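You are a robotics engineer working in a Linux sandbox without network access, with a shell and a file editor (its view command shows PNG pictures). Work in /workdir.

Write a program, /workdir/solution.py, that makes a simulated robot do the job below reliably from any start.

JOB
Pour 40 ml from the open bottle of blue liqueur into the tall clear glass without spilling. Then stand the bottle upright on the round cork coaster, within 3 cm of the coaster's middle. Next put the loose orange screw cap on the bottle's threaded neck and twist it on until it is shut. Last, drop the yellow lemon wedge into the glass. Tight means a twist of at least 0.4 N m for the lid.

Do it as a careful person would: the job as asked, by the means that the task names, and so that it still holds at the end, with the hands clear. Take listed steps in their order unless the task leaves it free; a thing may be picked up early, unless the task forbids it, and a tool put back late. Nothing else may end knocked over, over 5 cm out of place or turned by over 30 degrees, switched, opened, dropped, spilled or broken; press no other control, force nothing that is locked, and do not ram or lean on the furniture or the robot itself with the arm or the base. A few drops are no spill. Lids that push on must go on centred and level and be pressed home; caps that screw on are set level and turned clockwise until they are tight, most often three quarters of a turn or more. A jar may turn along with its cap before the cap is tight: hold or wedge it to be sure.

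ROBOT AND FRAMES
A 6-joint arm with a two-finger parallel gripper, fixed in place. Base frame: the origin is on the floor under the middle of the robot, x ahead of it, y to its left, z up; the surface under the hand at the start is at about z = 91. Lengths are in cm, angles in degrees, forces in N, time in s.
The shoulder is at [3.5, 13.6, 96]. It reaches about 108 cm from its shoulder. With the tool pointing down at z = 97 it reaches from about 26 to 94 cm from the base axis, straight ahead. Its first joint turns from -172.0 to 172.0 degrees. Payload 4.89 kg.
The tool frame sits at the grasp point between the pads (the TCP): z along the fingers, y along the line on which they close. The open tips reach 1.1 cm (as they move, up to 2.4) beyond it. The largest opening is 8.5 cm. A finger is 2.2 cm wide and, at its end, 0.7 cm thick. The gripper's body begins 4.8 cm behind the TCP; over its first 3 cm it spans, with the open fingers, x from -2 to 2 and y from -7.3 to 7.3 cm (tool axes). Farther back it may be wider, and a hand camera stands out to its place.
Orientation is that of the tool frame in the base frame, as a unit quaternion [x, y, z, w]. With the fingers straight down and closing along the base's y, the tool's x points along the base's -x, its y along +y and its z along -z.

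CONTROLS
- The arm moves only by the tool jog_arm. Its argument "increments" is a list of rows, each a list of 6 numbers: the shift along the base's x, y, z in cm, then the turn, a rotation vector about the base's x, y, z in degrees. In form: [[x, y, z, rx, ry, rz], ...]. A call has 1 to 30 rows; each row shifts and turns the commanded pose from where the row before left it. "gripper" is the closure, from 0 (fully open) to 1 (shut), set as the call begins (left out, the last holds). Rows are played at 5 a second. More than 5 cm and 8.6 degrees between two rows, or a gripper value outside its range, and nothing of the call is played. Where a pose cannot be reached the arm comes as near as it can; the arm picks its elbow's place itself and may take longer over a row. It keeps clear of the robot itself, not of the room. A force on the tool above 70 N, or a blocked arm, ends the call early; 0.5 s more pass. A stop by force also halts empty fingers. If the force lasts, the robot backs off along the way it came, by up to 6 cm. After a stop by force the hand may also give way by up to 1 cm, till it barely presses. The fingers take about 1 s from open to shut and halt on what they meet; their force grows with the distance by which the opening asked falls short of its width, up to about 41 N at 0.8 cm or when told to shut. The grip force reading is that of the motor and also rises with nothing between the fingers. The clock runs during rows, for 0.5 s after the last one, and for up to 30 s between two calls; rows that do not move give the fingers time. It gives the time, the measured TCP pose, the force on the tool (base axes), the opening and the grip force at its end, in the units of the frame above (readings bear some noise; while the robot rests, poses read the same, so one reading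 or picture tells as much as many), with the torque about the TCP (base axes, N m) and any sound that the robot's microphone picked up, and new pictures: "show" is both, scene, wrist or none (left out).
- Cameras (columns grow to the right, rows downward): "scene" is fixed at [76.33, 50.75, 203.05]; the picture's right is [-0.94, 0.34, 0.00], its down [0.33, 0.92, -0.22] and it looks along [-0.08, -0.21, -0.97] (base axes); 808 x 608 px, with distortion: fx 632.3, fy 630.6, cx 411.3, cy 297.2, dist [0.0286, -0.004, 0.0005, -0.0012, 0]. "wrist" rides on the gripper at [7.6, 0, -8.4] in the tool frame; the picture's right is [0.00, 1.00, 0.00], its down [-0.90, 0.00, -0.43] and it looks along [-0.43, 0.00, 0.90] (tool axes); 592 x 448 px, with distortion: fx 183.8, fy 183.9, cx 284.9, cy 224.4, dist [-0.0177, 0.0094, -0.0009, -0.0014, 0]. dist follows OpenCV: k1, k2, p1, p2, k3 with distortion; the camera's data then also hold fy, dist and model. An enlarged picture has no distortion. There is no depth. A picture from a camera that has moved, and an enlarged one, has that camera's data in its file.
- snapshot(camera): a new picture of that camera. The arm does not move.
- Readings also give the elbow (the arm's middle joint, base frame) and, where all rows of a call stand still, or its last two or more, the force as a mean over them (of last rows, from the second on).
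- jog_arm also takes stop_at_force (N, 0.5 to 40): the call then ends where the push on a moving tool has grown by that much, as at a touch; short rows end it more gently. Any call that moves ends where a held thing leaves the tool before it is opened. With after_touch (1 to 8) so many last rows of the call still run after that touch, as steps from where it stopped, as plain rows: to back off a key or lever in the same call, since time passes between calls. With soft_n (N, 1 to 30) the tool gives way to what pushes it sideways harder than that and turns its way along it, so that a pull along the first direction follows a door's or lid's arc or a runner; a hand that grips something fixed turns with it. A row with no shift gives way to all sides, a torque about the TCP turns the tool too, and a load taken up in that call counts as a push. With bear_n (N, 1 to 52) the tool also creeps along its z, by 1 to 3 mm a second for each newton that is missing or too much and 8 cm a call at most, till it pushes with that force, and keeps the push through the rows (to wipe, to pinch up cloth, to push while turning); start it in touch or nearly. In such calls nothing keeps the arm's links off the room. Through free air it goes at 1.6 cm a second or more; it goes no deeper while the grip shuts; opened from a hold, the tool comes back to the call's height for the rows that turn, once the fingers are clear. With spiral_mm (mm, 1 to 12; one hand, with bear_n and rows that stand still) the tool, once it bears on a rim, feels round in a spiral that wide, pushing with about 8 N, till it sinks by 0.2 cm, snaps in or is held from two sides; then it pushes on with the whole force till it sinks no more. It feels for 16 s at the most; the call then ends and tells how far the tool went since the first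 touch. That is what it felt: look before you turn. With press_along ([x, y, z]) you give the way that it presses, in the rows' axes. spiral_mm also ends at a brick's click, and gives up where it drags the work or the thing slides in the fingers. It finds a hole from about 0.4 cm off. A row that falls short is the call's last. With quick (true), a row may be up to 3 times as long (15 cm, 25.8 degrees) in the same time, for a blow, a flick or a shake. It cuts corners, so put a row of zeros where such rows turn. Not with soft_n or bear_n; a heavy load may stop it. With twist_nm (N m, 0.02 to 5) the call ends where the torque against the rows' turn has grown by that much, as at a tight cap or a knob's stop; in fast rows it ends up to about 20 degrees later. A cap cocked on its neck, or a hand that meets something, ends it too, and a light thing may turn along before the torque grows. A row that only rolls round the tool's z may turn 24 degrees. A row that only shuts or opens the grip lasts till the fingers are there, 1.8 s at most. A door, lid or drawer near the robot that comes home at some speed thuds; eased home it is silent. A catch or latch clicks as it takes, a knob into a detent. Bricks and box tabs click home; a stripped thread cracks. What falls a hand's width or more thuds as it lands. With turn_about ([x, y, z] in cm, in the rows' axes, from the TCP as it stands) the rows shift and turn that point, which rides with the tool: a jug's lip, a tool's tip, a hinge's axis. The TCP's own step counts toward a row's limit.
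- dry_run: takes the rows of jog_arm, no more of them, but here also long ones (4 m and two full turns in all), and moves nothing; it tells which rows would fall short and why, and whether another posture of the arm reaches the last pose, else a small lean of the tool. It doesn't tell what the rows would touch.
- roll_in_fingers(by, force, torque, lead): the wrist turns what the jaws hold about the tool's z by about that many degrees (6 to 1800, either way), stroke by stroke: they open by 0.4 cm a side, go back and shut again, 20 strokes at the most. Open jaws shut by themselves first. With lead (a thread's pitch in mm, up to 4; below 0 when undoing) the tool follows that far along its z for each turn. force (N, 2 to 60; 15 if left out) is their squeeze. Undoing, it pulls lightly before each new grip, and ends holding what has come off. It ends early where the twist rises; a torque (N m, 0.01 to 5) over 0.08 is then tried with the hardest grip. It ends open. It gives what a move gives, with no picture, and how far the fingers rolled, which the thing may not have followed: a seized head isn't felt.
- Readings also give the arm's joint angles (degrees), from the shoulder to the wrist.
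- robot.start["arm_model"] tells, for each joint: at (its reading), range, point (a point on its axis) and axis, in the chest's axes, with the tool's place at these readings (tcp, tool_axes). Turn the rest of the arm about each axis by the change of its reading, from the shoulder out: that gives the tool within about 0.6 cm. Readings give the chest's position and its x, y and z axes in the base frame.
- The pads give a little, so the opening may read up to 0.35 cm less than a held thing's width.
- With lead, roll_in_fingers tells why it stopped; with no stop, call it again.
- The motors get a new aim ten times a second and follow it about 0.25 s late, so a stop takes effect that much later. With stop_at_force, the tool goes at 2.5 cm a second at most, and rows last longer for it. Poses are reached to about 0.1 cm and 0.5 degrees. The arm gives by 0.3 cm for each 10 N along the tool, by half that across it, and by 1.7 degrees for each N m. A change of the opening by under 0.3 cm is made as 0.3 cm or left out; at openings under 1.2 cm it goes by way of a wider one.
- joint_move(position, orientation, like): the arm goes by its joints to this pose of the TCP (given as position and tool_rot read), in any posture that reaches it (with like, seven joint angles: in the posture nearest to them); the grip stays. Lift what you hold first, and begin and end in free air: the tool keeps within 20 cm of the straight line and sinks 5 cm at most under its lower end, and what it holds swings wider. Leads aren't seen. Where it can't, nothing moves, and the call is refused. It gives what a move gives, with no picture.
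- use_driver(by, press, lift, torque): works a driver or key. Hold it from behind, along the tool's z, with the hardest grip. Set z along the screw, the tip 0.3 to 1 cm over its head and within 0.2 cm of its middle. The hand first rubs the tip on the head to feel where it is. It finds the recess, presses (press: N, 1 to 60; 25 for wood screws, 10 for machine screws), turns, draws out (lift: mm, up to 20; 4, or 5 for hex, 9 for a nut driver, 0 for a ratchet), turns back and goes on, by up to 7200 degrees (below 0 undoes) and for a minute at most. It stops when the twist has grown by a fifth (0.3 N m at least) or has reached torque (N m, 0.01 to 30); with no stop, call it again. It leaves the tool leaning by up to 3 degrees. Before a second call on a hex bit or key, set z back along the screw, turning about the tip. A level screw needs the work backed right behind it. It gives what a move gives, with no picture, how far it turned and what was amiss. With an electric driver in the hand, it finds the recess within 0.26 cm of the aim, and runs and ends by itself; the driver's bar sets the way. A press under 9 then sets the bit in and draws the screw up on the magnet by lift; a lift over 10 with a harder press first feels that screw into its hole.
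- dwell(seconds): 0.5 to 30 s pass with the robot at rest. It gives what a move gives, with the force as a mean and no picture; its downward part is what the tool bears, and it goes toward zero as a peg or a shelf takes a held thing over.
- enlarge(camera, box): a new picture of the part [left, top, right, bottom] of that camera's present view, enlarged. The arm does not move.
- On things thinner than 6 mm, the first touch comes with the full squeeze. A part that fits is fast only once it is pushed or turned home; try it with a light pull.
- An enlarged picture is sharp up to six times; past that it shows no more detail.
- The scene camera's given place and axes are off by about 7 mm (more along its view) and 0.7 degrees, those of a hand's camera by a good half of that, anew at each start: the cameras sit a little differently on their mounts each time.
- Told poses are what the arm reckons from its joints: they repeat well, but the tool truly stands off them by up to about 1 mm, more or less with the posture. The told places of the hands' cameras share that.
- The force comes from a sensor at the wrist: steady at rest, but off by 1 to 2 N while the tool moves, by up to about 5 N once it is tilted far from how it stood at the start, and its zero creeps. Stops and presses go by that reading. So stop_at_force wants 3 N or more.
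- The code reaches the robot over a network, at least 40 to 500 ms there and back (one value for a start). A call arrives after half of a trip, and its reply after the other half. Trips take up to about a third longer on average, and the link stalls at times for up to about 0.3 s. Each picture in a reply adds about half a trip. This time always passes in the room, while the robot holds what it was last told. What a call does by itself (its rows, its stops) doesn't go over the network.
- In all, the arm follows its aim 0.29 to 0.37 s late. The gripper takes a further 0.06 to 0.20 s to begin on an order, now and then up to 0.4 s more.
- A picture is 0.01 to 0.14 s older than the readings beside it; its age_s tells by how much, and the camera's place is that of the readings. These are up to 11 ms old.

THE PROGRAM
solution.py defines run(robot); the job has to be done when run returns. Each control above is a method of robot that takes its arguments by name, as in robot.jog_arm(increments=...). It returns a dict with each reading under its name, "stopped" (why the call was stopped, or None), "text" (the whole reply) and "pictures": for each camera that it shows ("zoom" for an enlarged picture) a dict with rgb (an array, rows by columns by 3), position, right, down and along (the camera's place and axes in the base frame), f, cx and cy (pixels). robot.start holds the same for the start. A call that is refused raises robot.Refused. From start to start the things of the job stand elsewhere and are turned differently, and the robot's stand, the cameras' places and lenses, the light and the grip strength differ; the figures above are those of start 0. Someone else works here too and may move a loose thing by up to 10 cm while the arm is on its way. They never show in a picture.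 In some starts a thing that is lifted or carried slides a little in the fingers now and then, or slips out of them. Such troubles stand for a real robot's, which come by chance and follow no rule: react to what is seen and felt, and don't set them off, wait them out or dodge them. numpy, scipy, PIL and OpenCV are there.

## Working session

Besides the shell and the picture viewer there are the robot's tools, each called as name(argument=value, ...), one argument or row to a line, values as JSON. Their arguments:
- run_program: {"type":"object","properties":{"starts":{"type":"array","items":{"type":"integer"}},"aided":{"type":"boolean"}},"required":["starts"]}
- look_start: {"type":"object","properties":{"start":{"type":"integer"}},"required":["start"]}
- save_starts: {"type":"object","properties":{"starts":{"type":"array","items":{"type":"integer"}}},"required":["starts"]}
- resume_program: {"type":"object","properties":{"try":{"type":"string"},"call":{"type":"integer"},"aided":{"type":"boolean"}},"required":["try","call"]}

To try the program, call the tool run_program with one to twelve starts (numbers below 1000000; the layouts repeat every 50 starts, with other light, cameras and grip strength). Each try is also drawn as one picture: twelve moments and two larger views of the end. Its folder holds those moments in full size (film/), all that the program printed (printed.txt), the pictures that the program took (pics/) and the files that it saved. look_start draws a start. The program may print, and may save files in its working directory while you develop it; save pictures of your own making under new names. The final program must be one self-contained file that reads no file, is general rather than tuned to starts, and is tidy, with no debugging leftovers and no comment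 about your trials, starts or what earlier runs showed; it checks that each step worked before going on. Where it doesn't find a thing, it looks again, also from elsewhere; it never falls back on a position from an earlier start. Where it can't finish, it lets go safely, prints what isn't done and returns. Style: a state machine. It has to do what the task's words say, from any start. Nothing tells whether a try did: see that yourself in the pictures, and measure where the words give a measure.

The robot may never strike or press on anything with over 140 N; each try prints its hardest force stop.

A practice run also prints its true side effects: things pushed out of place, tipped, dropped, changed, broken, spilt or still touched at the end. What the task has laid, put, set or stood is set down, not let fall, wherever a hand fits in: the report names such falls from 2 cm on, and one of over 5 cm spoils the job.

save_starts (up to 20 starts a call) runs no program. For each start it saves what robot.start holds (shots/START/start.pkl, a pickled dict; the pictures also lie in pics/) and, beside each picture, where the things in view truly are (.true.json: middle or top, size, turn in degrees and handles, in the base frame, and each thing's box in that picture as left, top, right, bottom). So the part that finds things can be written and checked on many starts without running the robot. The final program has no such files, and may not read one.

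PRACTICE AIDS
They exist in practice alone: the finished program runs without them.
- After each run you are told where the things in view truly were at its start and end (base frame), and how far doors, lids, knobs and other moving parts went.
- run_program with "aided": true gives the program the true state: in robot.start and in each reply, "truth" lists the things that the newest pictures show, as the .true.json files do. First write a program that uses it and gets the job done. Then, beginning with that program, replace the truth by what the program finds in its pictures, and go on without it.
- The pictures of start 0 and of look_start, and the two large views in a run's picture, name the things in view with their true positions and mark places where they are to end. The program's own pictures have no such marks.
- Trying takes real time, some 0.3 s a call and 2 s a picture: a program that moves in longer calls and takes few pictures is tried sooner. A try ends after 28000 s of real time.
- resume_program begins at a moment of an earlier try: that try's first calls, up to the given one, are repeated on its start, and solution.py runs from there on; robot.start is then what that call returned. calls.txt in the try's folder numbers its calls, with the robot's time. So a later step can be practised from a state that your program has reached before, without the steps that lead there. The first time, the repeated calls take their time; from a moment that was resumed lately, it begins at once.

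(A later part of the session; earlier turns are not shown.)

```bash
cd /workdir; cat dev/src/a_head.py dev/src/b_room.py
```

```text
"""Pour a measure of liqueur, stand and cap the bottle, and garnish the glass.

The fixed camera finds the things and notices when they are moved. The hand camera, calibrated on
the coaster, gives the places that the fingers go to, and the level in the glass. Lengths are in cm,
angles in degrees, forces in N, torques in N m and volumes in ml.
"""
import copy
import itertools
from collections import Counter

import cv2
import numpy as np
from numpy.linalg import norm
from scipy.ndimage import maximum_filter1d
from scipy.optimize import least_squares
from scipy.spatial.transform import Rotation, Slerp

# The job.
MEASURE = 40.0
TIGHT = 0.4

# The things.
COUNTER = 91.0
COASTER_RADIUS, COASTER_HEIGHT = 5.0, 0.6
BOTTLE_RADIUS, BOTTLE_HEIGHT = 3.7, 29.8
MOUTH_RADIUS = 1.27
COLLAR_RADIUS, COLLAR_FOOT, COLLAR_TOP = 1.73, 27.15, 27.5
CAP_RADIUS, CAP_HEIGHT = 1.75, 2.4
CAPPED_HEIGHT = 30.1
RIM_RADIUS, GLASS_HEIGHT = 3.05, 15.0
BORE_RADIUS, GLASS_FLOOR, MENISCUS = 2.85, 1.2, 0.08
FILM = 3.5  # the volume that just covers the glass's floor
WEDGE_LENGTH, WEDGE_HEIGHT = 4.8, 1.8

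# The liqueur runs at FLOW * (degrees past the tilt that brings it to the lip) ** 1.5 ml a second.
FLOW, ML_PER_DEGREE = 3.8, 46.0
FULL, FLOWING, READY = 81.5, 84.0, 62.0  # tilts: where a full bottle begins to run, a usual one, and well short

# The arm and its hand.
BASE = np.array([6.0, 0.0, 96.0])
STAND = [(6.0, 0.0, 8.0, 12.0), (-7.5, -22.0, 8.5, 150.0)]  # its foot and the mast behind it: x, y, radius, height
UPPER_ARM, FOREARM, WRIST_SIDE, WRIST_OUT, HAND = 42.5, 39.2, 13.4, 10.0, 24.2
JOINT_RANGE = np.array([[-167, -92, 4, -63, -166, -172], [167, 109, 161, 270, 166, 172]])
OPEN, FINGER_TIP, FINGER_HALF_WIDTH, PALM = 8.5, 2.35, 1.1, 4.8
# The posture of the wrist is the sign of the fifth joint; a SIDEWAYS hand takes the one with the wrist on top.
OVERHAND, FLIPPED, SIDEWAYS = 1, -1, 0
IN_LINE = 13.0  # this near to zero, the fifth joint is only driven across, with the other joints at rest
PALM_REACH, PALM_PUSH = 77.5, 63.0  # how far out the palm lies flat on the bottle's cap, and how hard it presses
ACROSS, ASKEW = 4.5, 6.3  # openings round the wedge: across it, or askew where there is no room for that
PINCH = 1.35  # the opening asked for a hold on the wedge
HOVER = 2.6  # the held cap's height above the mouth while the hand camera looks at the two
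SHOULDER, SLACK = 18.0, 1.5  # the highest safe grip on the bottle, and how far it may have slid down unnoticed
BOTTLE_GRIPS = (12.0, 0), (16.3, 0), (16.3, 12), (16.3, 22)  # height above the foot, pitch of the fingers

X, Y, UP = np.eye(3)
STILL = [0.0] * 6


class Trouble(Exception):
    """A step could not be carried through."""


# ---------------------------------------------------------------- geometry

def turn(axis, degrees):
    return Rotation.from_rotvec(np.asarray(axis) * degrees, degrees=True).as_matrix()


def turn_between(first, second):
    """Rotation vector that takes the first axes to the second."""
    return Rotation.from_matrix(second @ np.swapaxes(first, -1, -2)).as_rotvec(degrees=True)


def heading(azimuth):
    return turn(UP, azimuth) @ X


def azimuth_of(vector):
    return np.degrees(np.arctan2(vector[1], vector[0]))


def at(spot, height):
    """The point that high above the counter at a spot."""
    return np.array([spot[0], spot[1], COUNTER + height])


def downward(azimuth, lean=0.0):
    """Fingers down with the camera towards the azimuth; a lean swings the fingers that way."""
    return turn(UP, azimuth) @ turn(Y, -lean) @ np.diag([1.0, -1.0, -1.0])


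def level(azimuth):
    """Fingers level and pointing along the azimuth, with the camera on top."""
    return downward(azimuth, 90)


def skeleton(joints):
    """Tool place, tool axes and the points along the arm, for one or many sets of joint angles."""
    swing, shoulder, bend, pitch, yaw, roll = np.radians(np.moveaxis(joints, -1, 0))[..., None]
    ahead = np.cos(swing) * X + np.sin(swing) * Y
    left = np.cross(UP, ahead)

    def tilted(angle):
        return np.sin(angle) * ahead + np.cos(angle) * UP

    elbow = BASE + UPPER_ARM * tilted(shoulder)
    first = elbow + FOREARM * tilted(shoulder + bend)
    second = first + WRIST_SIDE * left
    back, out = tilted(shoulder + bend - pitch), tilted(shoulder + bend - pitch + np.pi / 2)
    third = second + WRIST_OUT * out
    z, across = np.cos(yaw) * left - np.sin(yaw) * back, np.sin(yaw) * left + np.cos(yaw) * back
    x = np.sin(roll) * across - np.cos(roll) * out
    points = BASE + WRIST_SIDE * left, elbow + WRIST_SIDE * left, elbow, first, second, third
    return third + HAND * z, np.stack([x, np.cross(z, x), z], -1), np.stack(points, -2)


def joints_for(place, axes, posture):
    """Joint angles that reach a pose with the elbow up, or None."""
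    wrist = place - HAND * axes[:, 2] - BASE
    if norm(wrist[:2]) < WRIST_SIDE + 3:
        return None
    swing = azimuth_of(wrist) - np.degrees(np.arcsin(WRIST_SIDE / norm(wrist[:2])))
    plane = turn(UP, swing)
    wrist, z = wrist @ plane, axes[:, 2] @ plane
    posture = posture or (FLIPPED if z[0] > 0 else OVERHAND)
    tilt = np.arctan2(-posture * z[0], -posture * z[2])
    out, up = wrist[0] - WRIST_OUT * np.cos(tilt), wrist[2] + WRIST_OUT * np.sin(tilt)
    stretch = (out ** 2 + up ** 2 - UPPER_ARM ** 2 - FOREARM ** 2) / (2 * UPPER_ARM * FOREARM)
    if abs(stretch) > 1:
        return None
    bend = np.arccos(stretch)
    shoulder = np.arctan2(out, up) - np.arctan2(FOREARM * np.sin(bend), UPPER_ARM + FOREARM * stretch)
    yaw = posture * np.arccos(np.clip(z[1], -1, 1))
    joints = np.r_[swing, np.degrees([shoulder, bend, shoulder + bend - tilt, yaw]), 0.0]
    joints[3] = (joints[3] + 76) % 360 - 76
    joints[5] = azimuth_of(axes[:, 0] @ skeleton(joints)[1])
    return joints if (joints > JOINT_RANGE[0]).all() and (joints < JOINT_RANGE[1]).all() else None


def raised(joints, height, pull):
    """The same turn of the wrist, with the tool at least that high and drawn in by `pull`."""
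    place, _, points = skeleton(joints)
    out, _, up = (points[3] - BASE) @ turn(UP, joints[0])
    reach = UPPER_ARM + FOREARM - 1.5
    up = min(up + max(height - place[2], 0), reach - 10)
    out = min(max(out - pull, min(out, 30)), np.sqrt(reach ** 2 - up ** 2))
    stretch = (out ** 2 + up ** 2 - UPPER_ARM ** 2 - FOREARM ** 2) / (2 * UPPER_ARM * FOREARM)
    bend = np.arccos(np.clip(stretch, -1, 1))
    shoulder = np.arctan2(out, up) - np.arctan2(FOREARM * np.sin(bend), UPPER_ARM + FOREARM * stretch)
    shoulder, bend = np.degrees([shoulder, bend])
    pitch = joints[3] + shoulder + bend - joints[1] - joints[2]
    return np.array([joints[0], shoulder, bend, pitch, joints[4], joints[5]])


def between(corners, step):
    """Joint angles along straight legs through the corners, at most `step` apart."""
    legs = [np.linspace(a, b, int(abs(b - a).max() / step) + 2)[1:] for a, b in zip(corners, corners[1:])]
    return np.vstack([corners[0], *legs])


def joint_path(corners, step):
    """The way that the arm takes through the corners: it changes the wrist's posture in one step."""
    path = between(corners, step)
    path[1:-1, 4] = np.copysign(np.maximum(abs(path[1:-1, 4]), IN_LINE), path[1:-1, 4])
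    return path


# ---------------------------------------------------------------- room and planning

def hand_balls(gap, load):
    """Balls (x, y, z, radius) in the tool frame round the hand, with those of the load that it holds."""
    half, tip = gap / 2, np.interp(gap, [3.4, 5, 7.3, OPEN], [FINGER_TIP, 2.15, 1.55, 1.1])
    finger = [(half + 0.3, tip - 1.1, 1.1), (half + 0.6, -1.3, 1.4), (half + 1.2, -3.6, 1.9),
              (4.2 + 0.3 * half, -6.3, 2.1), (3.8, -9.0, 2.6)]
    balls = [(0, side * y, z, radius) for y, z, radius in finger for side in (-1, 1)]
    balls += [(0, 0, -7.6, 2.7), (0, 0, -10.5, 4.1), (0, 0, -14.5, 4.3), (0, 0, -19, 4.7), (0, 0, -24.2, 5.8),
              (-3.9, 0, -9.4, 2.0), (-3.9, 0, -12, 2.0), (8.0, 0, -9.7, 3.1)]
    return np.array([*balls, *load])


ARM_BALLS = [  # the point of the skeleton, the share of the way from it to the next, and the radius
    *[(0, share, 6.5) for share in (0.2, 0.4, 0.6, 0.8, 1.0)], (1, -0.15, 7.0), (2, 0, 6.5),
    *[(2, share, 5.3) for share in (0.17, 0.33, 0.5, 0.67, 0.83)],
    *[(3, share, 5.5) for share in (-0.19, 0.15, 0.55)], *[(4, share, 5.5) for share in (-0.25, 0.3, 1.0)]]
ARM_SHARES = np.array([np.eye(6)[point] * (1 - share) + np.eye(6)[point + 1] * share for point, share, _ in ARM_BALLS])
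ARM_RADII = np.array(ARM_BALLS)[:, 2]
BIG_LINKS = 11  # the first so many balls lie where the hand could swing into its own arm
SMALL_LOAD = ((-1, 0, 1.2, 1.3), (1, 0, 1.2, 1.3))

POSTS = {  # upright cylinders (radius, height) round each thing
    "bottle": [(4.3, 20.0), (3.2, 22.5), (2.4, 31.0)],
    "glass": [(3.7, GLASS_HEIGHT)],
    "coaster": [(COASTER_RADIUS, COASTER_HEIGHT)],
    "cap": [(CAP_RADIUS, CAP_HEIGHT)],
    "lemon": [(WEDGE_LENGTH / 2, WEDGE_HEIGHT)],
    "lime": [(WEDGE_LENGTH / 2, WEDGE_HEIGHT)],
}


class Room:
    """Where the things stand, and which moves keep clear of them.

    Walls run along the counter's edges, so the rectangle in those directions round everything that
    has stood in the room is free of them. Moves are chosen to stay inside it.
    """

    def __init__(self, eye):
        self.eye = eye
        self.spots = {}
        self.edges = np.eye(2)
        self.filled = [(*BASE[:2], 25.0)]

    def put(self, name, spot):
        self.spots[name] = np.array(spot[:2], float)
        self.filled.append((*spot[:2], POSTS[name][0][0] + 1.5))

    def free(self, spot, but):
        """The distance from a spot to the nearest thing but one."""
        return min(norm(spot - other) - POSTS[name][0][0] for name, other in self.spots.items() if name != but)

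    def balls(self, joints, gap, load):
        place, axes, points = skeleton(np.atleast_2d(joints))
        hand = hand_balls(gap, load)
        centres = place[:, None] + hand[:, :3] @ np.swapaxes(axes, 1, 2)
        return np.concatenate([ARM_SHARES @ points, centres], 1), np.r_[ARM_RADII, hand[:, 3]]

    def note_arm(self, joints, gap):
        centres, radii = self.balls(joints, gap, ())
        self.filled += [(x, y, radius) for (x, y, _), radius in zip(centres[0], radii)]

    def clearance(self, joints, gap, load=(), handled=()):
        """For each set of joint angles: the least gap to a thing, and the reach past the free rectangle."""
        centres, radii = self.balls(joints, gap, load)
        posts = np.array(STAND + [(*spot, *post) for name, spot in self.spots.items() if name not in handled
                                  for post in POSTS[name]])
        beside = norm(centres[:, :, None, :2] - posts[:, :2], axis=-1) - posts[:, 2]
        above = centres[:, :, None, 2] - COUNTER - posts[:, 3]
        gaps = np.where((beside > 0) & (above > 0), np.hypot(beside, above), np.maximum(beside, above))
        gaps[:, :BIG_LINKS, 0] = np.inf
        gaps = np.minimum(gaps.min(-1), centres[..., 2] - COUNTER) - radii
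        own = norm(centres[:, len(ARM_RADII):, None] - centres[:, None, :BIG_LINKS], axis=-1)
        own -= radii[len(ARM_RADII):, None] + radii[:BIG_LINKS]

        filled = np.array(self.filled)
        inside, ours = filled[:, :2] @ self.edges, centres[..., :2] @ self.edges
        low, high = (inside - filled[:, 2:]).min(0), (inside + filled[:, 2:]).max(0)
        past = np.maximum(low - ours, ours - high).max(-1) + radii
        return np.minimum(gaps.min(1), own.min((1, 2))), past.max(1).clip(0)

    def hidden(self, joints, gap, load, point, radius):
        """How deeply the arm stands in the fixed camera's view of a disc."""
        centres, radii = self.balls(joints, gap, load)
        sight = (self.eye - point) / norm(self.eye - point)
        along = np.maximum((centres - point) @ sight, 0)
        return max(0.0, (radii + radius - norm(centres - point - along[..., None] * sight, axis=-1)).max())

    def cost(self, poses, posture, gap, load=(), handled=(), margin=2.5):
        """How awkward a run of poses is: infinite if one is out of reach or touches something."""
        joints = []
        for pose in poses:
            joints.append(joints_for(*pose, posture))
            if joints[-1] is None:
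                return np.inf
        joints = np.array(joints)
        gaps, past = self.clearance(joints, gap, load, handled)
        if gaps.min() < -0.3 or abs(np.diff(joints, axis=0)).max(initial=0) > 100 or np.ptp(np.sign(joints[:, 4])):
            return np.inf
        wrist_in_line = np.maximum(abs(abs(joints[:, 4]) - 90) - 55, 0).max()
        stretched = np.maximum(abs(joints[:, 2] - 85) - 62, 0).max()
        return 3 * np.maximum(margin - gaps, 0).mean() ** 2 + 2 * past.max() + 0.4 * wrist_in_line + 0.3 * stretched

    def aside(self, joints, gap, load, point, radius):
        """Joint angles, not far from these, that leave the fixed camera's view of a disc free."""
        def options():
            for swing, height, pull in itertools.product(range(-60, 61, 10), (40, 50), (0, 15, 30, 45)):
                goal = raised(joints + swing * np.eye(6)[0], COUNTER + height, pull)
                if (goal > JOINT_RANGE[0]).all() and (goal < JOINT_RANGE[1]).all():
                    gaps, past = self.clearance(goal, gap, load)
                    yield 5 * max(4 - gaps[0], 0) + 2 * past[0] + self.hidden(goal, gap, load, point, radius) \
                        + norm(goal - joints) / 40, goal
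        return cheapest(options(), "no place to stand aside")

    def route(self, start, goal, gap, load, upright):
        """Corners of a path in joint space that keeps clear of everything, and the load upright if asked."""
        margin = np.minimum(self.clearance(np.array([start, goal]), gap, load)[0] - 0.2, 3.5)
        ends, (first, _), _ = skeleton(np.array([start, goal]))

        def cost(path):
            joints = joint_path(path, 2.5)
            if np.ptp(np.sign(joints[:, 4])):
                joints = between(joints, 2.6)
            if (joints < JOINT_RANGE[0] - 3).any() or (joints > JOINT_RANGE[1] + 3).any():
                return np.inf
            gaps, past = self.clearance(joints, gap, load)
            place, axes, _ = skeleton(joints)
            tilt = upright * np.degrees(np.arccos(np.clip(axes[:, 2] @ first[2], -1, 1))).max()
            wanted = np.minimum(margin + 0.25 * norm(place[:, None] - ends, axis=-1), 3.5).min(1)
            if tilt > 30 or (gaps < np.minimum(wanted, 1.0) - 0.5).any():
                return np.inf
            return norm(np.diff(place, axis=0), axis=1).sum() / 10 + len(joints) / 20 + tilt / 10 \
                + 8 * np.maximum(wanted - gaps, 0).max() + 2 * past.max()

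        least, path = min(((cost(path), path) for path in paths_between(start, goal)), key=lambda option: option[0])
        return path if np.isfinite(least) else explore(start, goal, lambda *leg: cost(leg) < 35)


< truncated lines 307-324 >
...   branch = min(trees[side], key=lambda path: norm(path[-1] - target))
        node = branch[-1] + (target - branch[-1]) * min(chance.uniform(10, 60) / norm(target - branch[-1]), 1)
        wrist = (skeleton(node)[2][-1] - BASE) @ heading(node[0])
        if abs(node[4]) > IN_LINE and node[2] > 15 and wrist > 20 and free(branch[-1], node):
            other = min(trees[1 - side], key=lambda path: norm(path[-1] - node))
            trees[side].append([*branch, node])
            if free(node, other[-1]):
                rest, path = [*branch, node, *other[::-1]][::-1 if side else 1], [start]
                while len(rest) > 1:
                    rest = rest[max((k for k in range(2, len(rest)) if free(rest[0], rest[k])), default=1):]
                    path.append(rest[0])
                return path
    raise Trouble("no clear way for the arm")


def cheapest(options, trouble):
    cost, choice = min(options, key=lambda option: option[0], default=(np.inf, None))
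    if not np.isfinite(cost):
        raise Trouble(trouble)
    return choice


def azimuths(spot):
    """Directions for a level hand at a spot, with a small cost for turning away from the robot's own."""
    return [(abs(off) / 60, azimuth_of(spot - BASE[:2]) + off) for off in range(-96, 113, 8)]


def plan_overview(room, spot):
    """A pose from which the hand camera looks down on a part of the counter."""
    def options():
        outward = azimuth_of(spot - BASE[:2])
        for height, lean in itertools.product((26, 38), (0, 20, 40)):
            axes = downward(outward + 180, -lean)
            pose = at(spot, height) - height * np.tan(np.radians(lean + 10)) * heading(outward), axes
            yield room.cost([pose], OVERHAND, OPEN, margin=6) + lean / 10 + height / 10, pose
    return cheapest(options(), "no place to look from")


def plan_calibration(room):
    """Two heights over the coaster, and at each two turns of the hand half a circle apart."""
    def options():
        spot = room.spots["coaster"]
        inward = np.r_[BASE[:2] - spot, 0] / norm(BASE[:2] - spot)
        for azimuth, (low, high), shift in itertools.product(
                azimuth_of(inward) + np.arange(-15, 166, 30), ((7, 21), (11, 24), (18, 33), (31, 40)),
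                range(0, 360, 60)):
            aside = heading(shift)
            places = at(spot, high) + 6 * aside + 0.2 * high * inward, at(spot, low) + 0.2 * low * (aside + inward)
            poses = [(place, downward(azimuth - roll)) for roll in range(0, 181, 30) for place in places]
            yield room.cost(poses, OVERHAND, OPEN, margin=5) + low / 3, (places, azimuth)
    return cheapest(options(), "no room to look at the coaster")


class Grip:
    """How the hand holds the bottle: so high above its foot, with the fingers pitched down so far.

    The bottle's own axes have their origin at the grip, x towards the mouth and y the same as the tool's.
    """

    def __init__(self, height, pitch):
        self.height, self.pitch, self.upright_pitch = height, pitch, pitch

    def tool(self, axes):
        """The tool's axes for the given axes of the bottle."""
        return axes @ turn(Y, -self.pitch)

    def load(self):
        balls = [(x, 0, 0, 3.9) for x in np.linspace(3.9 - SLACK, 18.5, 7)]
        balls += [(x, 0, 0, 1.8) for x in (24, 26.2, 28.4)]
        balls += [(1 - SLACK, y, z, 1.2) for y, z in ((2.8, 0), (-2.8, 0), (0, 2.8), (0, -2.8))]
        return [(*turn(Y, self.pitch) @ (x - self.height, y, z), radius) for x, y, z, radius in balls]

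    def pose(self, spot, azimuth, base, short=0.0):
        """The hand at a bottle whose foot is `base` above the counter, or so far short of it."""
        return at(spot, base + self.height) - short * heading(azimuth), self.tool(level(azimuth))

    def approach(self, spot, azimuth, base):
        """The poses from which the hand camera sees the collar, short of the bottle, and round it."""
        return [self.pose(spot, azimuth, base + 29 - self.height, 7.5), self.pose(spot, azimuth, base, 7.5),
                self.pose(spot, azimuth, base)]


def hold_options(room, spot, base, grip):
    """Costs and azimuths for the hand round a bottle at a spot."""
    for extra, azimuth in azimuths(spot):
        lifted = [grip.pose(spot, azimuth, base + rise) for rise in (4.5, 8)]
        yield extra + room.cost(grip.approach(spot, azimuth, base), SIDEWAYS, OPEN, (), ["bottle"]) \
            + room.cost(lifted, SIDEWAYS, 7.3, grip.load(), ["bottle"]), azimuth


def plan_bottle_grip(room, base):
    """The grip and the azimuth to take the bottle with, such that it can also be stood on the coaster."""
    def options():
        for rank, (height, pitch) in enumerate(BOTTLE_GRIPS):
            grip = Grip(height, pitch)
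            taking, azimuth = min(hold_options(room, room.spots["bottle"], base, grip))
            standing, _ = min(hold_options(room, room.spots["coaster"], COASTER_HEIGHT, grip))
            yield 2.5 * rank + taking + min(standing, 1000), (grip, azimuth)
    return cheapest(options(), "no way to have the hand round the bottle")


class Pour:
    """Poses that tip the held bottle sideways over the glass."""

    BACK = 16.0

    def __init__(self, glass, grip, azimuth, side):
        self.glass, self.grip, self.azimuth, self.side = glass, grip, azimuth, side

    def axes(self, tilt):
        return level(self.azimuth) @ turn(UP, self.side * tilt)

    def pose(self, tilt, back=0.0):
        """The pose at a tilt, drawn so far back from the glass."""
        lip = (BOTTLE_HEIGHT - self.grip.height) * X + self.side * MOUTH_RADIUS * Y
        target = at(self.glass, GLASS_HEIGHT + 2.0) - 0.6 * self.side * level(self.azimuth)[:, 1]
        place = target - self.axes(max(tilt, FLOWING)) @ lip - back * heading(self.azimuth)
        lowest = heading(tilt)[:2] @ (self.grip.height + SLACK, BOTTLE_RADIUS)
        place[2] = max(place[2], COUNTER + lowest + 4.0)
        return place, self.grip.tool(self.axes(tilt))

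    def ready(self, back=0.0):
        """Tipped, but well short of running. Drawn back by BACK, the hand camera sees the level."""
        return self.pose(READY, back)


def plan_pour(room, grip):
    def options():
        glass = room.spots["glass"]
        for (extra, azimuth), side in itertools.product(azimuths(glass), (1, -1)):
            pour = Pour(glass, grip, azimuth, side)
            poses = [pour.pose(0, Pour.BACK), pour.pose(30, Pour.BACK), pour.ready(Pour.BACK),
                     pour.ready(Pour.BACK / 2), pour.ready(), pour.pose(FLOWING + 5)]
            cost = room.cost(poses, SIDEWAYS, 7.3, grip.load(), ["glass"])
            if np.isfinite(cost):
                joints = joints_for(*poses[4], SIDEWAYS)
                yield extra + cost + room.hidden(joints, 7.3, (), at(glass, GLASS_HEIGHT + 2), 4.0), pour
    return cheapest(options(), "no way to tip the bottle over the glass")


def outflow(past, seconds):
    """The volume that runs out of the bottle in that time when it is tilted so far past the lip."""
    past = np.maximum(past, 1e-6)
    return ML_PER_DEGREE * (past - (past ** -0.5 + FLOW * seconds / (2 * ML_PER_DEGREE)) ** -2)


def fit_brim(doses):
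    """The tilt at which the unpoured liqueur reached the lip, from doses (tilt, seconds, volume before, after)."""
    brims = FULL + np.arange(-3, 10, 0.02)
    misfit = 0.1 * (brims - FULL) ** 2
    for tilt, seconds, before, after in doses:
        expected, got = outflow(tilt - brims - before / ML_PER_DEGREE, seconds), after - before
        misfit = 0.75 * misfit + ((expected - got) / (1 + 0.05 * (expected + abs(got)))) ** 2
    return brims[misfit.argmin()]


def palm_pose(spot, azimuth, above=0.0):
    """The open hand with its palm on the cap of the bottle that stands on the coaster."""
    return at(spot, COASTER_HEIGHT + CAPPED_HEIGHT - PALM + above), downward(azimuth)


def plan_palm(room):
    """The azimuth that leaves most room to turn clockwise, and the hand's joint angles clear above the cap."""
    def options():
        spot = room.spots["bottle"]
        across = heading(azimuth_of(spot - BASE[:2]) - 90)
        for azimuth, lean in itertools.product(range(0, 360, 10), (0, 10, 20, 30)):
            place, axes = palm_pose(spot, azimuth, 7.5)
            low = joints_for(*palm_pose(spot, azimuth, 0.6), OVERHAND)
            high = joints_for(place, turn(across, lean) @ axes, OVERHAND)
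            if low is not None and high is not None and high[2] > 12 and abs(high[5] - low[5]) < 30:
                yield low[5] + 3 * lean, (azimuth, high)
    return cheapest(options(), "the palm does not reach the cap")


def plan_drawing(room):
    """Poses for the fingertips behind the coaster, before and after they draw it within the palm's reach."""
    def options():
        spot = room.spots["coaster"]
        inward = azimuth_of(BASE[:2] - spot)
        for way, length, back, lean in itertools.product(
                inward + np.arange(-45, 46, 15), np.arange(1.2, 15, 0.8), (1, -1), (0, 20, 40)):
            spare = PALM_REACH - norm(spot + length * heading(way)[:2] - BASE[:2])
            if spare > 0.3:
                axes = downward(way + 90 + 90 * back, back * lean)
                touching = 5.7 - lean / 100  # how far behind its middle the fingers meet the coaster's edge
                poses = [pinch_poses(spot + (shift - touching) * heading(way)[:2], axes, 4.0, 0.1)[1]
                         for shift in (-0.9, length)]
                crowding = max(COASTER_RADIUS + 1 - room.free(spot + length * heading(way)[:2], "coaster"), 0)
                yield room.cost(poses, OVERHAND, 4.0, (), ["coaster"]) + 5 * crowding + max(1.5 - spare, 0) \
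                    + length / 5 + lean / 10 + 20 * (length > 4.5), poses
    return cheapest(options(), "no way to draw the coaster nearer")


def cap_pose(spot, cap, axes, above):
    """The hand with the foot of the cap, given in the tool frame, so far above the standing bottle's mouth."""
    return at(spot, COASTER_HEIGHT + BOTTLE_HEIGHT + above) - axes @ cap, axes


def plan_screwing(room, lean, cap):
    """For fingers that lean so on the cap: the cost, the azimuth to begin at and how far one stroke turns."""
    spot = room.spots["bottle"]
    options = [(np.inf, 0, 0)]
    for azimuth in azimuth_of(BASE[:2] - spot) + np.arange(-40, 181, 10):
        cost = room.cost([cap_pose(spot, cap, downward(azimuth, lean), HOVER)], OVERHAND, 3.5, SMALL_LOAD, ["bottle"])
        stroke = 0
        while stroke < 320 and np.isfinite(cost):
            poses = [cap_pose(spot, cap, downward(azimuth - angle, lean), -1.5) for angle in (stroke, stroke + 20)]
            if room.cost(poses, OVERHAND, 5.0, (), ["bottle"]) > cost + 12:
                break
            stroke += 20
        if stroke >= 60:
            options.append((cost + max(lean / 1.5, -lean / 2) + (320 - stroke) / 25, azimuth, stroke))
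    return min(options)


def pinch_poses(spot, axes, gap, floor):
    """A pose from which the hand camera sees a low thing, and the pinch with the pads' lowest corner at `floor`."""
    corner = FINGER_TIP * -axes[2, 2] + FINGER_HALF_WIDTH * abs(axes[2, 0]) + (gap / 2 + 0.7) * abs(axes[2, 1])
    place = at(spot, 0) - (FINGER_TIP - 0.9) * axes[:, 2]
    place[2] = COUNTER + floor + corner
    return [(place + 2.5 * UP - 3.5 * axes[:, 2], axes), (place, axes)]


def plan_cap_grip(room):
    """The posture, azimuth and lean of a grip on the cap with which it can also be screwed on."""
    def options():
        spot = room.spots["cap"]
        for lean in (0, -10, 10, -20, 20, -30, 30):
            place, axes = pinch_poses(spot, downward(0, lean), 5.5, 0.5)[1]
            screwing = plan_screwing(room, lean, (at(spot, -0.5) - place) @ axes)[0]
            for off, posture in itertools.product(range(-160, 161, 20), (OVERHAND, FLIPPED)):
                azimuth = azimuth_of(BASE[:2] - spot) + off
                poses = pinch_poses(spot, downward(azimuth, lean), 5.5, 0.5)
                yield screwing + room.cost(poses, posture, 5.5, (), ["cap"]) + abs(off) / 200 - posture, \
                    (posture, azimuth, lean)
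    return cheapest(options(), "no way to take the cap")


def lemon_grips(room, lengthwise, failed=()):
    """Costs, with the posture, axes and opening, of pinches on the wedge; those like a failed one cost more."""
    for posture, skew, back, lean, bank in itertools.product(
            (OVERHAND, FLIPPED), (0, -12, 12, -24, 24, -45, 45, -68, 68), (0, 180), range(-56, 57, 7), (0, -7, 7)):
        axes, gap = downward(lengthwise + back + skew, lean) @ turn(X, bank), ACROSS if abs(skew) < 30 else ASKEW
        yield room.cost(pinch_poses(room.spots["lemon"], axes, gap, 0.2), posture, gap, (), ["lemon"]) \
            + (skew / 6) ** 2 + max(lean / 8, -lean / 5) + abs(bank) - posture \
            + sum(4 * (norm(turn_between(axes, other)) < 10) for other in failed), (posture, axes, gap)


def with_bottle_stood(room):
    later = copy.copy(room)
    later.spots = {**room.spots, "bottle": room.spots["coaster"]}
    return later


def bottle_would_block_lemon(room, lengthwise):
    now, later = (min(cost for cost, _ in lemon_grips(stage, lengthwise)) for stage in (room, with_bottle_stood(room)))
    return later > max(12, now + 1)


def plan_laying(room, held):
    """A free spot among the things for the wedge, and joint angles that lay it as the axes `held` took it."""
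    later, inside = with_bottle_stood(room), np.array(list(room.spots.values())) @ room.edges
    spots = np.array(list(itertools.product(*np.linspace(inside.min(0), inside.max(0), 9).T))) @ room.edges.T

    def options():
        for spot, angle in itertools.product(spots, range(-180, 180, 30)):
            poses = pinch_poses(spot, turn(UP, angle) @ held, ACROSS, 0.2)
            again = pinch_poses(spot, downward(azimuth_of(poses[1][1][:, 1]) + 90), ACROSS, 0.2)
            yield room.cost(poses, OVERHAND, ACROSS) + later.cost(again, OVERHAND, ACROSS, margin=5) \
                + abs(angle) / 180 + 3 * max(8 - room.free(spot, "lemon"), 0), (spot, joints_for(*poses[1], OVERHAND))
    return cheapest(options(), "no place to lay the wedge")


def plan_drop(room, middle, lengthwise):
    """A pose that holds the wedge over the glass, end down if it can; the wedge is given in the tool frame."""
    def options():
        glass = room.spots["glass"]
        for posture, off, lean in itertools.product((OVERHAND, FLIPPED), range(-170, 181, 10), range(-80, 81, 10)):
            axes = downward(azimuth_of(glass - BASE[:2]) + off, lean)
            slope = np.degrees(np.arcsin(min(abs(axes[2] @ lengthwise), 1)))
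            place = at(glass, GLASS_HEIGHT + 1.8 + slope / 90) - axes @ middle
            yield room.cost([(place, axes), (place + 5 * UP, axes)], posture, ACROSS) \
                + max(70 - slope, 0) / 5 + abs(lean) / 40 - posture, (posture, place, axes)
    return cheapest(options(), "no way to hold the wedge over the glass")
```

```bash
cd /workdir; cat dev/src/c_vision.py
```

```text
# ---------------------------------------------------------------- pictures

class View:
    """A picture with its camera; `mount` (shift, turn) corrects the camera's told pose."""

    def __init__(self, picture, mount):
        self.rgb = picture["rgb"].astype(np.float32)
        self.told_place = np.array(picture["position"], float)
        self.told_axes = np.column_stack([picture[axis] for axis in ("right", "down", "along")])
        self.focal = np.array([picture["f"], picture.get("fy") or picture["f"]])
        self.middle = np.array([picture["cx"], picture["cy"]])
        self.size = np.array(self.rgb.shape[1::-1])
        self.lens = np.zeros(5) if picture.get("dist") is None else np.array(picture["dist"], float)
        self.place, self.axes = self.mounted(mount)

    def mounted(self, mount):
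        return self.told_place + self.told_axes @ mount[:3], self.told_axes @ turn(mount[3:], 1)

    def rays(self, points):
        """The points in the camera's own axes."""
        return (np.asarray(points, float) - self.place) @ self.axes

    def landing(self, rays, heights, mount):
        """Where rays would meet their heights if the camera were mounted otherwise."""
        place, axes = self.mounted(mount)
        rays = rays @ axes.T
        return place[:2] + rays[..., :2] * ((heights - place[2]) / rays[..., 2])[..., None]

    def pixels(self, points):
        rays = self.rays(points)
        x, y = np.moveaxis(rays[..., :2] / np.maximum(rays[..., 2:], 0.01), -1, 0).clip(-2, 2)
        k1, k2, p1, p2, k3 = self.lens
        r2 = x * x + y * y
        gain = 1 + r2 * (k1 + r2 * (k2 + r2 * k3))
        return self.middle + self.focal * np.stack([x * gain + 2 * p1 * x * y + p2 * (r2 + 2 * x * x),
                                                    y * gain + 2 * p2 * x * y + p1 * (r2 + 2 * y * y)], -1)

    def shows(self, points):
        pixels = self.pixels(points)
        return ((pixels >= 0) & (pixels <= self.size - 1)).all(-1)

    def colours(self, grid):
        """The picture resampled at a grid of points in space."""
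        pixels = self.pixels(grid).astype(np.float32)
        pitch = np.median(norm(np.diff(pixels, axis=1), axis=-1))
        source = blur(self.rgb, min(0.45 * pitch, 6)) if pitch > 1.5 else self.rgb
        return cv2.remap(source, pixels, None, cv2.INTER_LINEAR, borderMode=cv2.BORDER_REPLICATE)


def level_grid(spot, half, step, height):
    span = np.arange(-half, half + step / 2, step)
    x, y = np.meshgrid(spot[0] + span, spot[1] + span)
    return np.dstack([x, y, np.full_like(x, COUNTER + height)])


def blur(image, sigma):
    return cv2.GaussianBlur(image, (0, 0), sigma)


def lightness(colours):
    return np.log(colours.mean(-1) + 15)


def tints(colours):
    """Red against blue, and green against red, each as a share of the brightness."""
    red, green, blue = np.moveaxis(colours, -1, 0)
    total = red + green + blue + 40
    return (red - blue) / total, (green - red) / total


def shifted(image, right, down):
    move = np.float32([[1, 0, right], [0, 1, down]])
    return cv2.warpAffine(image, move, image.shape[::-1], flags=cv2.INTER_LINEAR | cv2.WARP_INVERSE_MAP,
                          borderMode=cv2.BORDER_REPLICATE)


def ring_score(image, radius, width, full, count):
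    """For each pixel, how much of the circle round it is a thin ridge `full` high (0 to 1)."""
    score = np.zeros_like(image)
    for angle in np.arange(count) * 2 * np.pi / count:
        c, s = np.cos(angle), np.sin(angle)
        ridge = image - np.maximum(shifted(image, width * c, width * s), shifted(image, -width * c, -width * s))
        score += shifted(np.clip(ridge / full, 0, 1), radius * c, radius * s)
    return score / count


def summit(grid, score, least):
    """The middle of the highest peak of a score, or None if it is too low."""
    top = grid[np.unravel_index(score.argmax(), score.shape)]
    weights = np.maximum(score - 0.8 * score.max(), 0) * (norm(grid - top, axis=-1) < 0.6)
    return np.tensordot(weights, grid[..., :2], 2) / weights.sum() if score.max() >= least else None


def find_bottle(view, spot, half, base=0.0):
    """A dark mouth over an orange collar over blue liquid."""
    step = 0.16 if half > 8 else 0.08
    grid = level_grid(spot, half, step, base + BOTTLE_HEIGHT)
    mouth = ring_score(-blur(lightness(view.colours(grid)), 0.06 / step), MOUTH_RADIUS / step, 0.4 / step, 0.1, 16)
    warm = tints(view.colours(grid - (BOTTLE_HEIGHT - COLLAR_TOP + 0.2) * UP))[0]
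    collar = ring_score(blur(warm, 0.11 / step), 1.6 / step, 0.7 / step, 0.05, 16)
    warm = tints(view.colours(grid - 16 * UP))[0]
    blue = blur(np.clip((cv2.blur(warm, (int(20 / step),) * 2) - warm) / 0.05, 0, 1), 1.5 / step)
    return summit(grid, np.cbrt(mouth * collar * blue) * view.shows(grid), 0.5)


def find_glass(view, spot, half, empty):
    """A thin dark ring at the height of the rim; an empty glass is hardly darker than the counter."""
    step = 0.14 if half > 8 else 0.07
    grid = level_grid(spot, half + RIM_RADIUS + 1, step, GLASS_HEIGHT)
    light = blur(lightness(view.colours(grid)), 0.09 / step)
    score = ring_score(-light, RIM_RADIUS / step, 0.45 / step, 0.06, 28) * view.shows(grid)
    score *= abs(grid[..., :2] - spot).max(-1) <= half
    if empty:
        shade = cv2.blur(light, (int(12 / step),) * 2) - blur(light, 1.2 / step)
        score *= np.clip(1.8 - shade / 0.15, 0, 1)
    return summit(grid, score, 0.52)


def find_low_things(view, spot, half, height, covered):
    """Coaster, cap and wedges by colour and size: {name: (spot, azimuth of its length)}.

    What lies behind the upright cylinders (spot, radius, height) in `covered` is left out.
    """
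    step = 0.2 if half > 8 else 0.08
    grid = level_grid(spot, half, step, height)
    warm, leaf = (tint - np.median(tint) for tint in tints(view.colours(grid)))
    yellow = blur(warm + leaf / 2, 0.12 / step) * view.shows(grid)
    rays = grid - view.place
    for axis, radius, tall in covered:
        share = ((axis - view.place[:2]) * rays[..., :2]).sum(-1) / (rays[..., :2] ** 2 + 1e-6).sum(-1)
        top = max((COUNTER + tall - view.place[2]) / rays[0, 0, 2], 0)
        nearest = view.place[:2] + share.clip(top, 1)[..., None] * rays[..., :2]
        yellow[norm(nearest - axis, axis=-1) < radius] = 0
    count, labels, stats, _ = cv2.connectedComponentsWithStats((yellow > 0.05).astype(np.uint8))
    found = {}
    for label in range(1, count):
        if stats[label, cv2.CC_STAT_AREA] * step ** 2 < 3:
            continue
        blob = labels == label
        strength = np.percentile(yellow[blob], 80)
        blob &= yellow > strength / 2
        points = grid[blob][:, :2]
        spreads, directions = np.linalg.eigh(np.cov(points.T))
        width, length = 4 * np.sqrt(np.maximum(spreads, 0))
        hue = np.median(leaf[blob] / np.maximum(warm[blob], 0.01))
        misfits = {
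            "coaster": [(width - 9.7) / 1.5, (length - 9.8) / 1.2, (hue + 0.45) / 0.25],
            "cap": [(width - 3.35) / 0.7, (length - 3.9) / 1.4, (hue + 0.45) / 0.25],
            "lemon": [(width - 2.1) / 0.9, (length - 4.7) / 1.2, (hue + 0.17) / 0.2],
            "lime": [(width - 2.2) / 1.0, (length - 4.5) / 1.2, (hue - 0.45) / 0.35],
        }
        name = min(misfits, key=lambda key: norm(misfits[key]))
        misfit = norm(misfits[name]) + max(0.09 - strength, 0) * 40
        rank = misfit + norm(points.mean(0) - spot) / half
        if misfit < 1.5 and rank < found.get(name, [np.inf])[0]:
            found[name] = rank, points.mean(0), azimuth_of(directions[:, 1])
    return {name: (spot, lengthwise) for name, (_, spot, lengthwise) in found.items()}


def counter_edges(view, spots):
    """The two directions of the counter's edges, from the straight lines round the things."""
    grid = level_grid(np.mean(spots, 0), 55, 0.3, 0)
    light = blur(lightness(view.colours(grid)), 1.0)
    slope = cv2.Scharr(light, cv2.CV_32F, 1, 0) + 1j * cv2.Scharr(light, cv2.CV_32F, 0, 1)
    weights = np.minimum(abs(slope), 1.0) ** 2 * cv2.erode(view.shows(grid).astype(np.uint8), np.ones((9, 9)))
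    angles = np.degrees(np.angle(slope)) % 90
    votes = np.bincount(np.round(angles).astype(int).ravel() % 90, weights.ravel(), 90)
    return turn(UP, np.argmax(sum(np.roll(votes, k) for k in range(-2, 3))))[:2, :2]


def outline(view, spot, radius, foot, top, reach):
    """Points on the outline of an upright orange cylinder, each at the height of the edge that forms it."""
    angles = np.radians(np.arange(0, 360, 4))
    outward = np.column_stack([np.cos(angles), np.sin(angles), 0 * angles])
    rim = at(spot, 0) + radius * outward
    facing = ((view.place - rim) * outward).sum(1) > 0
    rim[:, 2] += np.where(facing, foot, top)
    offsets = np.linspace(-reach, reach, 61)
    scans = rim[:, None] + offsets[:, None] * outward[:, None]
    colours = cv2.GaussianBlur(view.colours(scans), (0, 1), 1.2)
    warm = tints(colours)[0]
    drop = warm[:, :-6] - warm[:, 6:]
    rows = np.arange(len(angles))
    near = abs(np.arange(drop.shape[1]) - drop.argmax(1)[:, None]) <= 4
    weights = np.maximum(drop, 0) * near + 1e-9
    edge = (weights * offsets[3:-3]).sum(1) / weights.sum(1)
    good = (drop[rows, drop.argmax(1)] > 0.035) & view.shows(scans).all(1)
    return (rim + edge[:, None] * outward)[good]


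def fit_round(view, spot, radius, foot, top, reaches):
    """The axis of an upright orange cylinder near a spot and the points of its outline; None if it isn't there."""
    for reach in reaches:
        points = outline(view, spot, radius, foot, top, reach)
        if len(points) < 20:
            return None, points
        fit = least_squares(lambda centre: norm(points[:, :2] - centre, axis=1) - radius, spot, loss="cauchy",
                            f_scale=reach / 8)
        spot = fit.x
    return spot if (abs(fit.fun) < reach / 4).sum() >= 22 else None, points


def coaster_edge_shows(view, spot, beside):
    """Whether the edge of a coaster at a spot shows where it is nearest to a point beside it."""
    outward = outline(view, spot, COASTER_RADIUS, 0.0, COASTER_HEIGHT, 1.0)[:, :2] - spot
    near = outward @ heading(azimuth_of(beside[:2] - spot))[:2] > 0.92 * norm(outward, axis=1)
    return (near & (abs(norm(outward, axis=1) - COASTER_RADIUS) < 0.5)).sum() >= 6


def find_collar(view, middle, axes, shifts):
    """The one among the shifts that lays a ring, square to axes[:, 0], on the bottle's orange collar; or None."""
    warm = blur(tints(view.rgb)[0], 1.0)
    angles = np.radians(np.arange(0, 360, 10))
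    ring = np.column_stack([0 * angles, np.cos(angles), np.sin(angles)]) @ axes.T
    points = middle + shifts.reshape(-1, 1, 3) + (COLLAR_RADIUS - 0.13) * ring
    width = int(0.8 * view.focal[0] / norm(middle - view.place)) | 1
    thin = cv2.morphologyEx(warm, cv2.MORPH_TOPHAT, cv2.getStructuringElement(cv2.MORPH_ELLIPSE, (width, width)))
    pixels = view.pixels(points).astype(np.float32)
    score = cv2.remap(np.clip(thin / 0.15, 0, 1), pixels, None, cv2.INTER_LINEAR).mean(1)
    weights = np.maximum(score - 0.92 * score.max(), 0)
    return weights @ shifts.reshape(-1, 3) / weights.sum() if score.max() > 0.5 else None


def find_neck(view, spot, base):
    """The axis of the standing bottle, to a millimetre, from a close-up of its collar; or None."""
    shifts = level_grid((0, 0), 3.0, 0.1, -COUNTER)
    shift = find_collar(view, at(spot, base + (COLLAR_FOOT + COLLAR_TOP) / 2), level(0), shifts)
    if shift is None:
        return None
    return fit_round(view, spot + shift[:2], COLLAR_RADIUS, base + COLLAR_FOOT, base + COLLAR_TOP, (0.4, 0.3))[0]


def bottle_pattern(view, place, axes):
    """The tints of the label and the liqueur of the upright bottle in a hand at that pose."""
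    up, across = np.meshgrid(np.arange(-4.5, 7, 0.1), np.arange(-2.5, 2.5, 0.1))
    return blur(tints(view.colours(place + up[..., None] * UP + across[..., None] * axes[:, 1]))[0], 2).ravel()


def gauge(view, spot):
    """The volume in the glass, from the blue that begins at its floor and ends at the edges of the surface."""
    heights, toward = np.arange(-0.2, 5.8, 0.02), azimuth_of(view.place[:2] - spot)
    arc = BORE_RADIUS * np.array([heading(toward + off) for off in range(-35, 36)])

    def rises(wall):
        """How the blue and the lightness grow up a part of the wall."""
        logs = np.log(blur(view.colours(wall + heights[:, None, None] * UP), 1.0) + 8)
        rise = np.pad(np.sort(logs[8:] - logs[:-8], 1)[:, 11:-11].mean(1), ((4, 4), (0, 0)))
        return rise[:, 2] - rise[:, 0], rise.mean(1)

    def edges(aside):
        axis = at(spot, 0) + aside * heading(toward + 90)
        (blue, light), (far_blue, _) = rises(axis + arc), rises(axis - arc)
        return blue, np.maximum(-light, 0), maximum_filter1d(np.maximum(-far_blue, 0), 7)

    def middle(profile, index):
        inside = abs(heights - heights[index]) < 0.15
        return np.average(heights[inside], weights=np.maximum(profile[inside] - profile[inside].max() / 2, 1e-9))

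    blue, near, far = max(map(edges, np.arange(-9, 10) / 10), key=lambda found: (found[1] * found[2]).max())
    surface = (near * far).argmax()
    floor = blue * (abs(heights - GLASS_FLOOR) < 1.0) * (heights < heights[surface] - 0.12)
    dbg("gauge %.2f floor %.3f near %.3f far %.3f" % (heights[surface], floor.max(), near[surface], far[surface]))
    if floor.max() < 0.02 or near[surface] < 0.03 or far[surface] < 0.04:
        return FILM if min(blue.max(), far.max()) > 0.045 else 0.0
    depth = middle(near, surface) - middle(blue, (floor > 0.6 * floor.max()).argmax() + 2)
    return max(np.pi * BORE_RADIUS ** 2 * (depth - MENISCUS), FILM)


def holds_wedge(view, spot):
    """Whether a yellow patch lies in the blue at the bottom of the glass."""
    grid = level_grid(spot, 6, 0.08, 2.8)
    yellow = sum(tints(view.colours(grid)))
    dbg("yellow", blur(yellow, 3)[norm(grid[..., :2] - spot, axis=-1) < 2.3].max() - np.median(yellow))
    return blur(yellow, 3)[norm(grid[..., :2] - spot, axis=-1) < 2.3].max() > np.median(yellow) + 0.019


def edge_misses(view, foot):
    """How far the near and the far edge of the held cap's outline stand out from where they should be."""
    points = outline(view, foot[:2], CAP_RADIUS, foot[2] - COUNTER, foot[2] - COUNTER + CAP_HEIGHT, 0.7)
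    outward, toward = (points - foot)[:, :2], (view.place - foot)[:2]
    facing = outward @ toward / norm(outward, axis=1) / norm(toward)
    arcs = [norm(outward[side * facing > 0.75], axis=1) - CAP_RADIUS for side in (1, -1)]
    return np.array([np.median(arc) if len(arc) > 5 else np.inf for arc in arcs])
```

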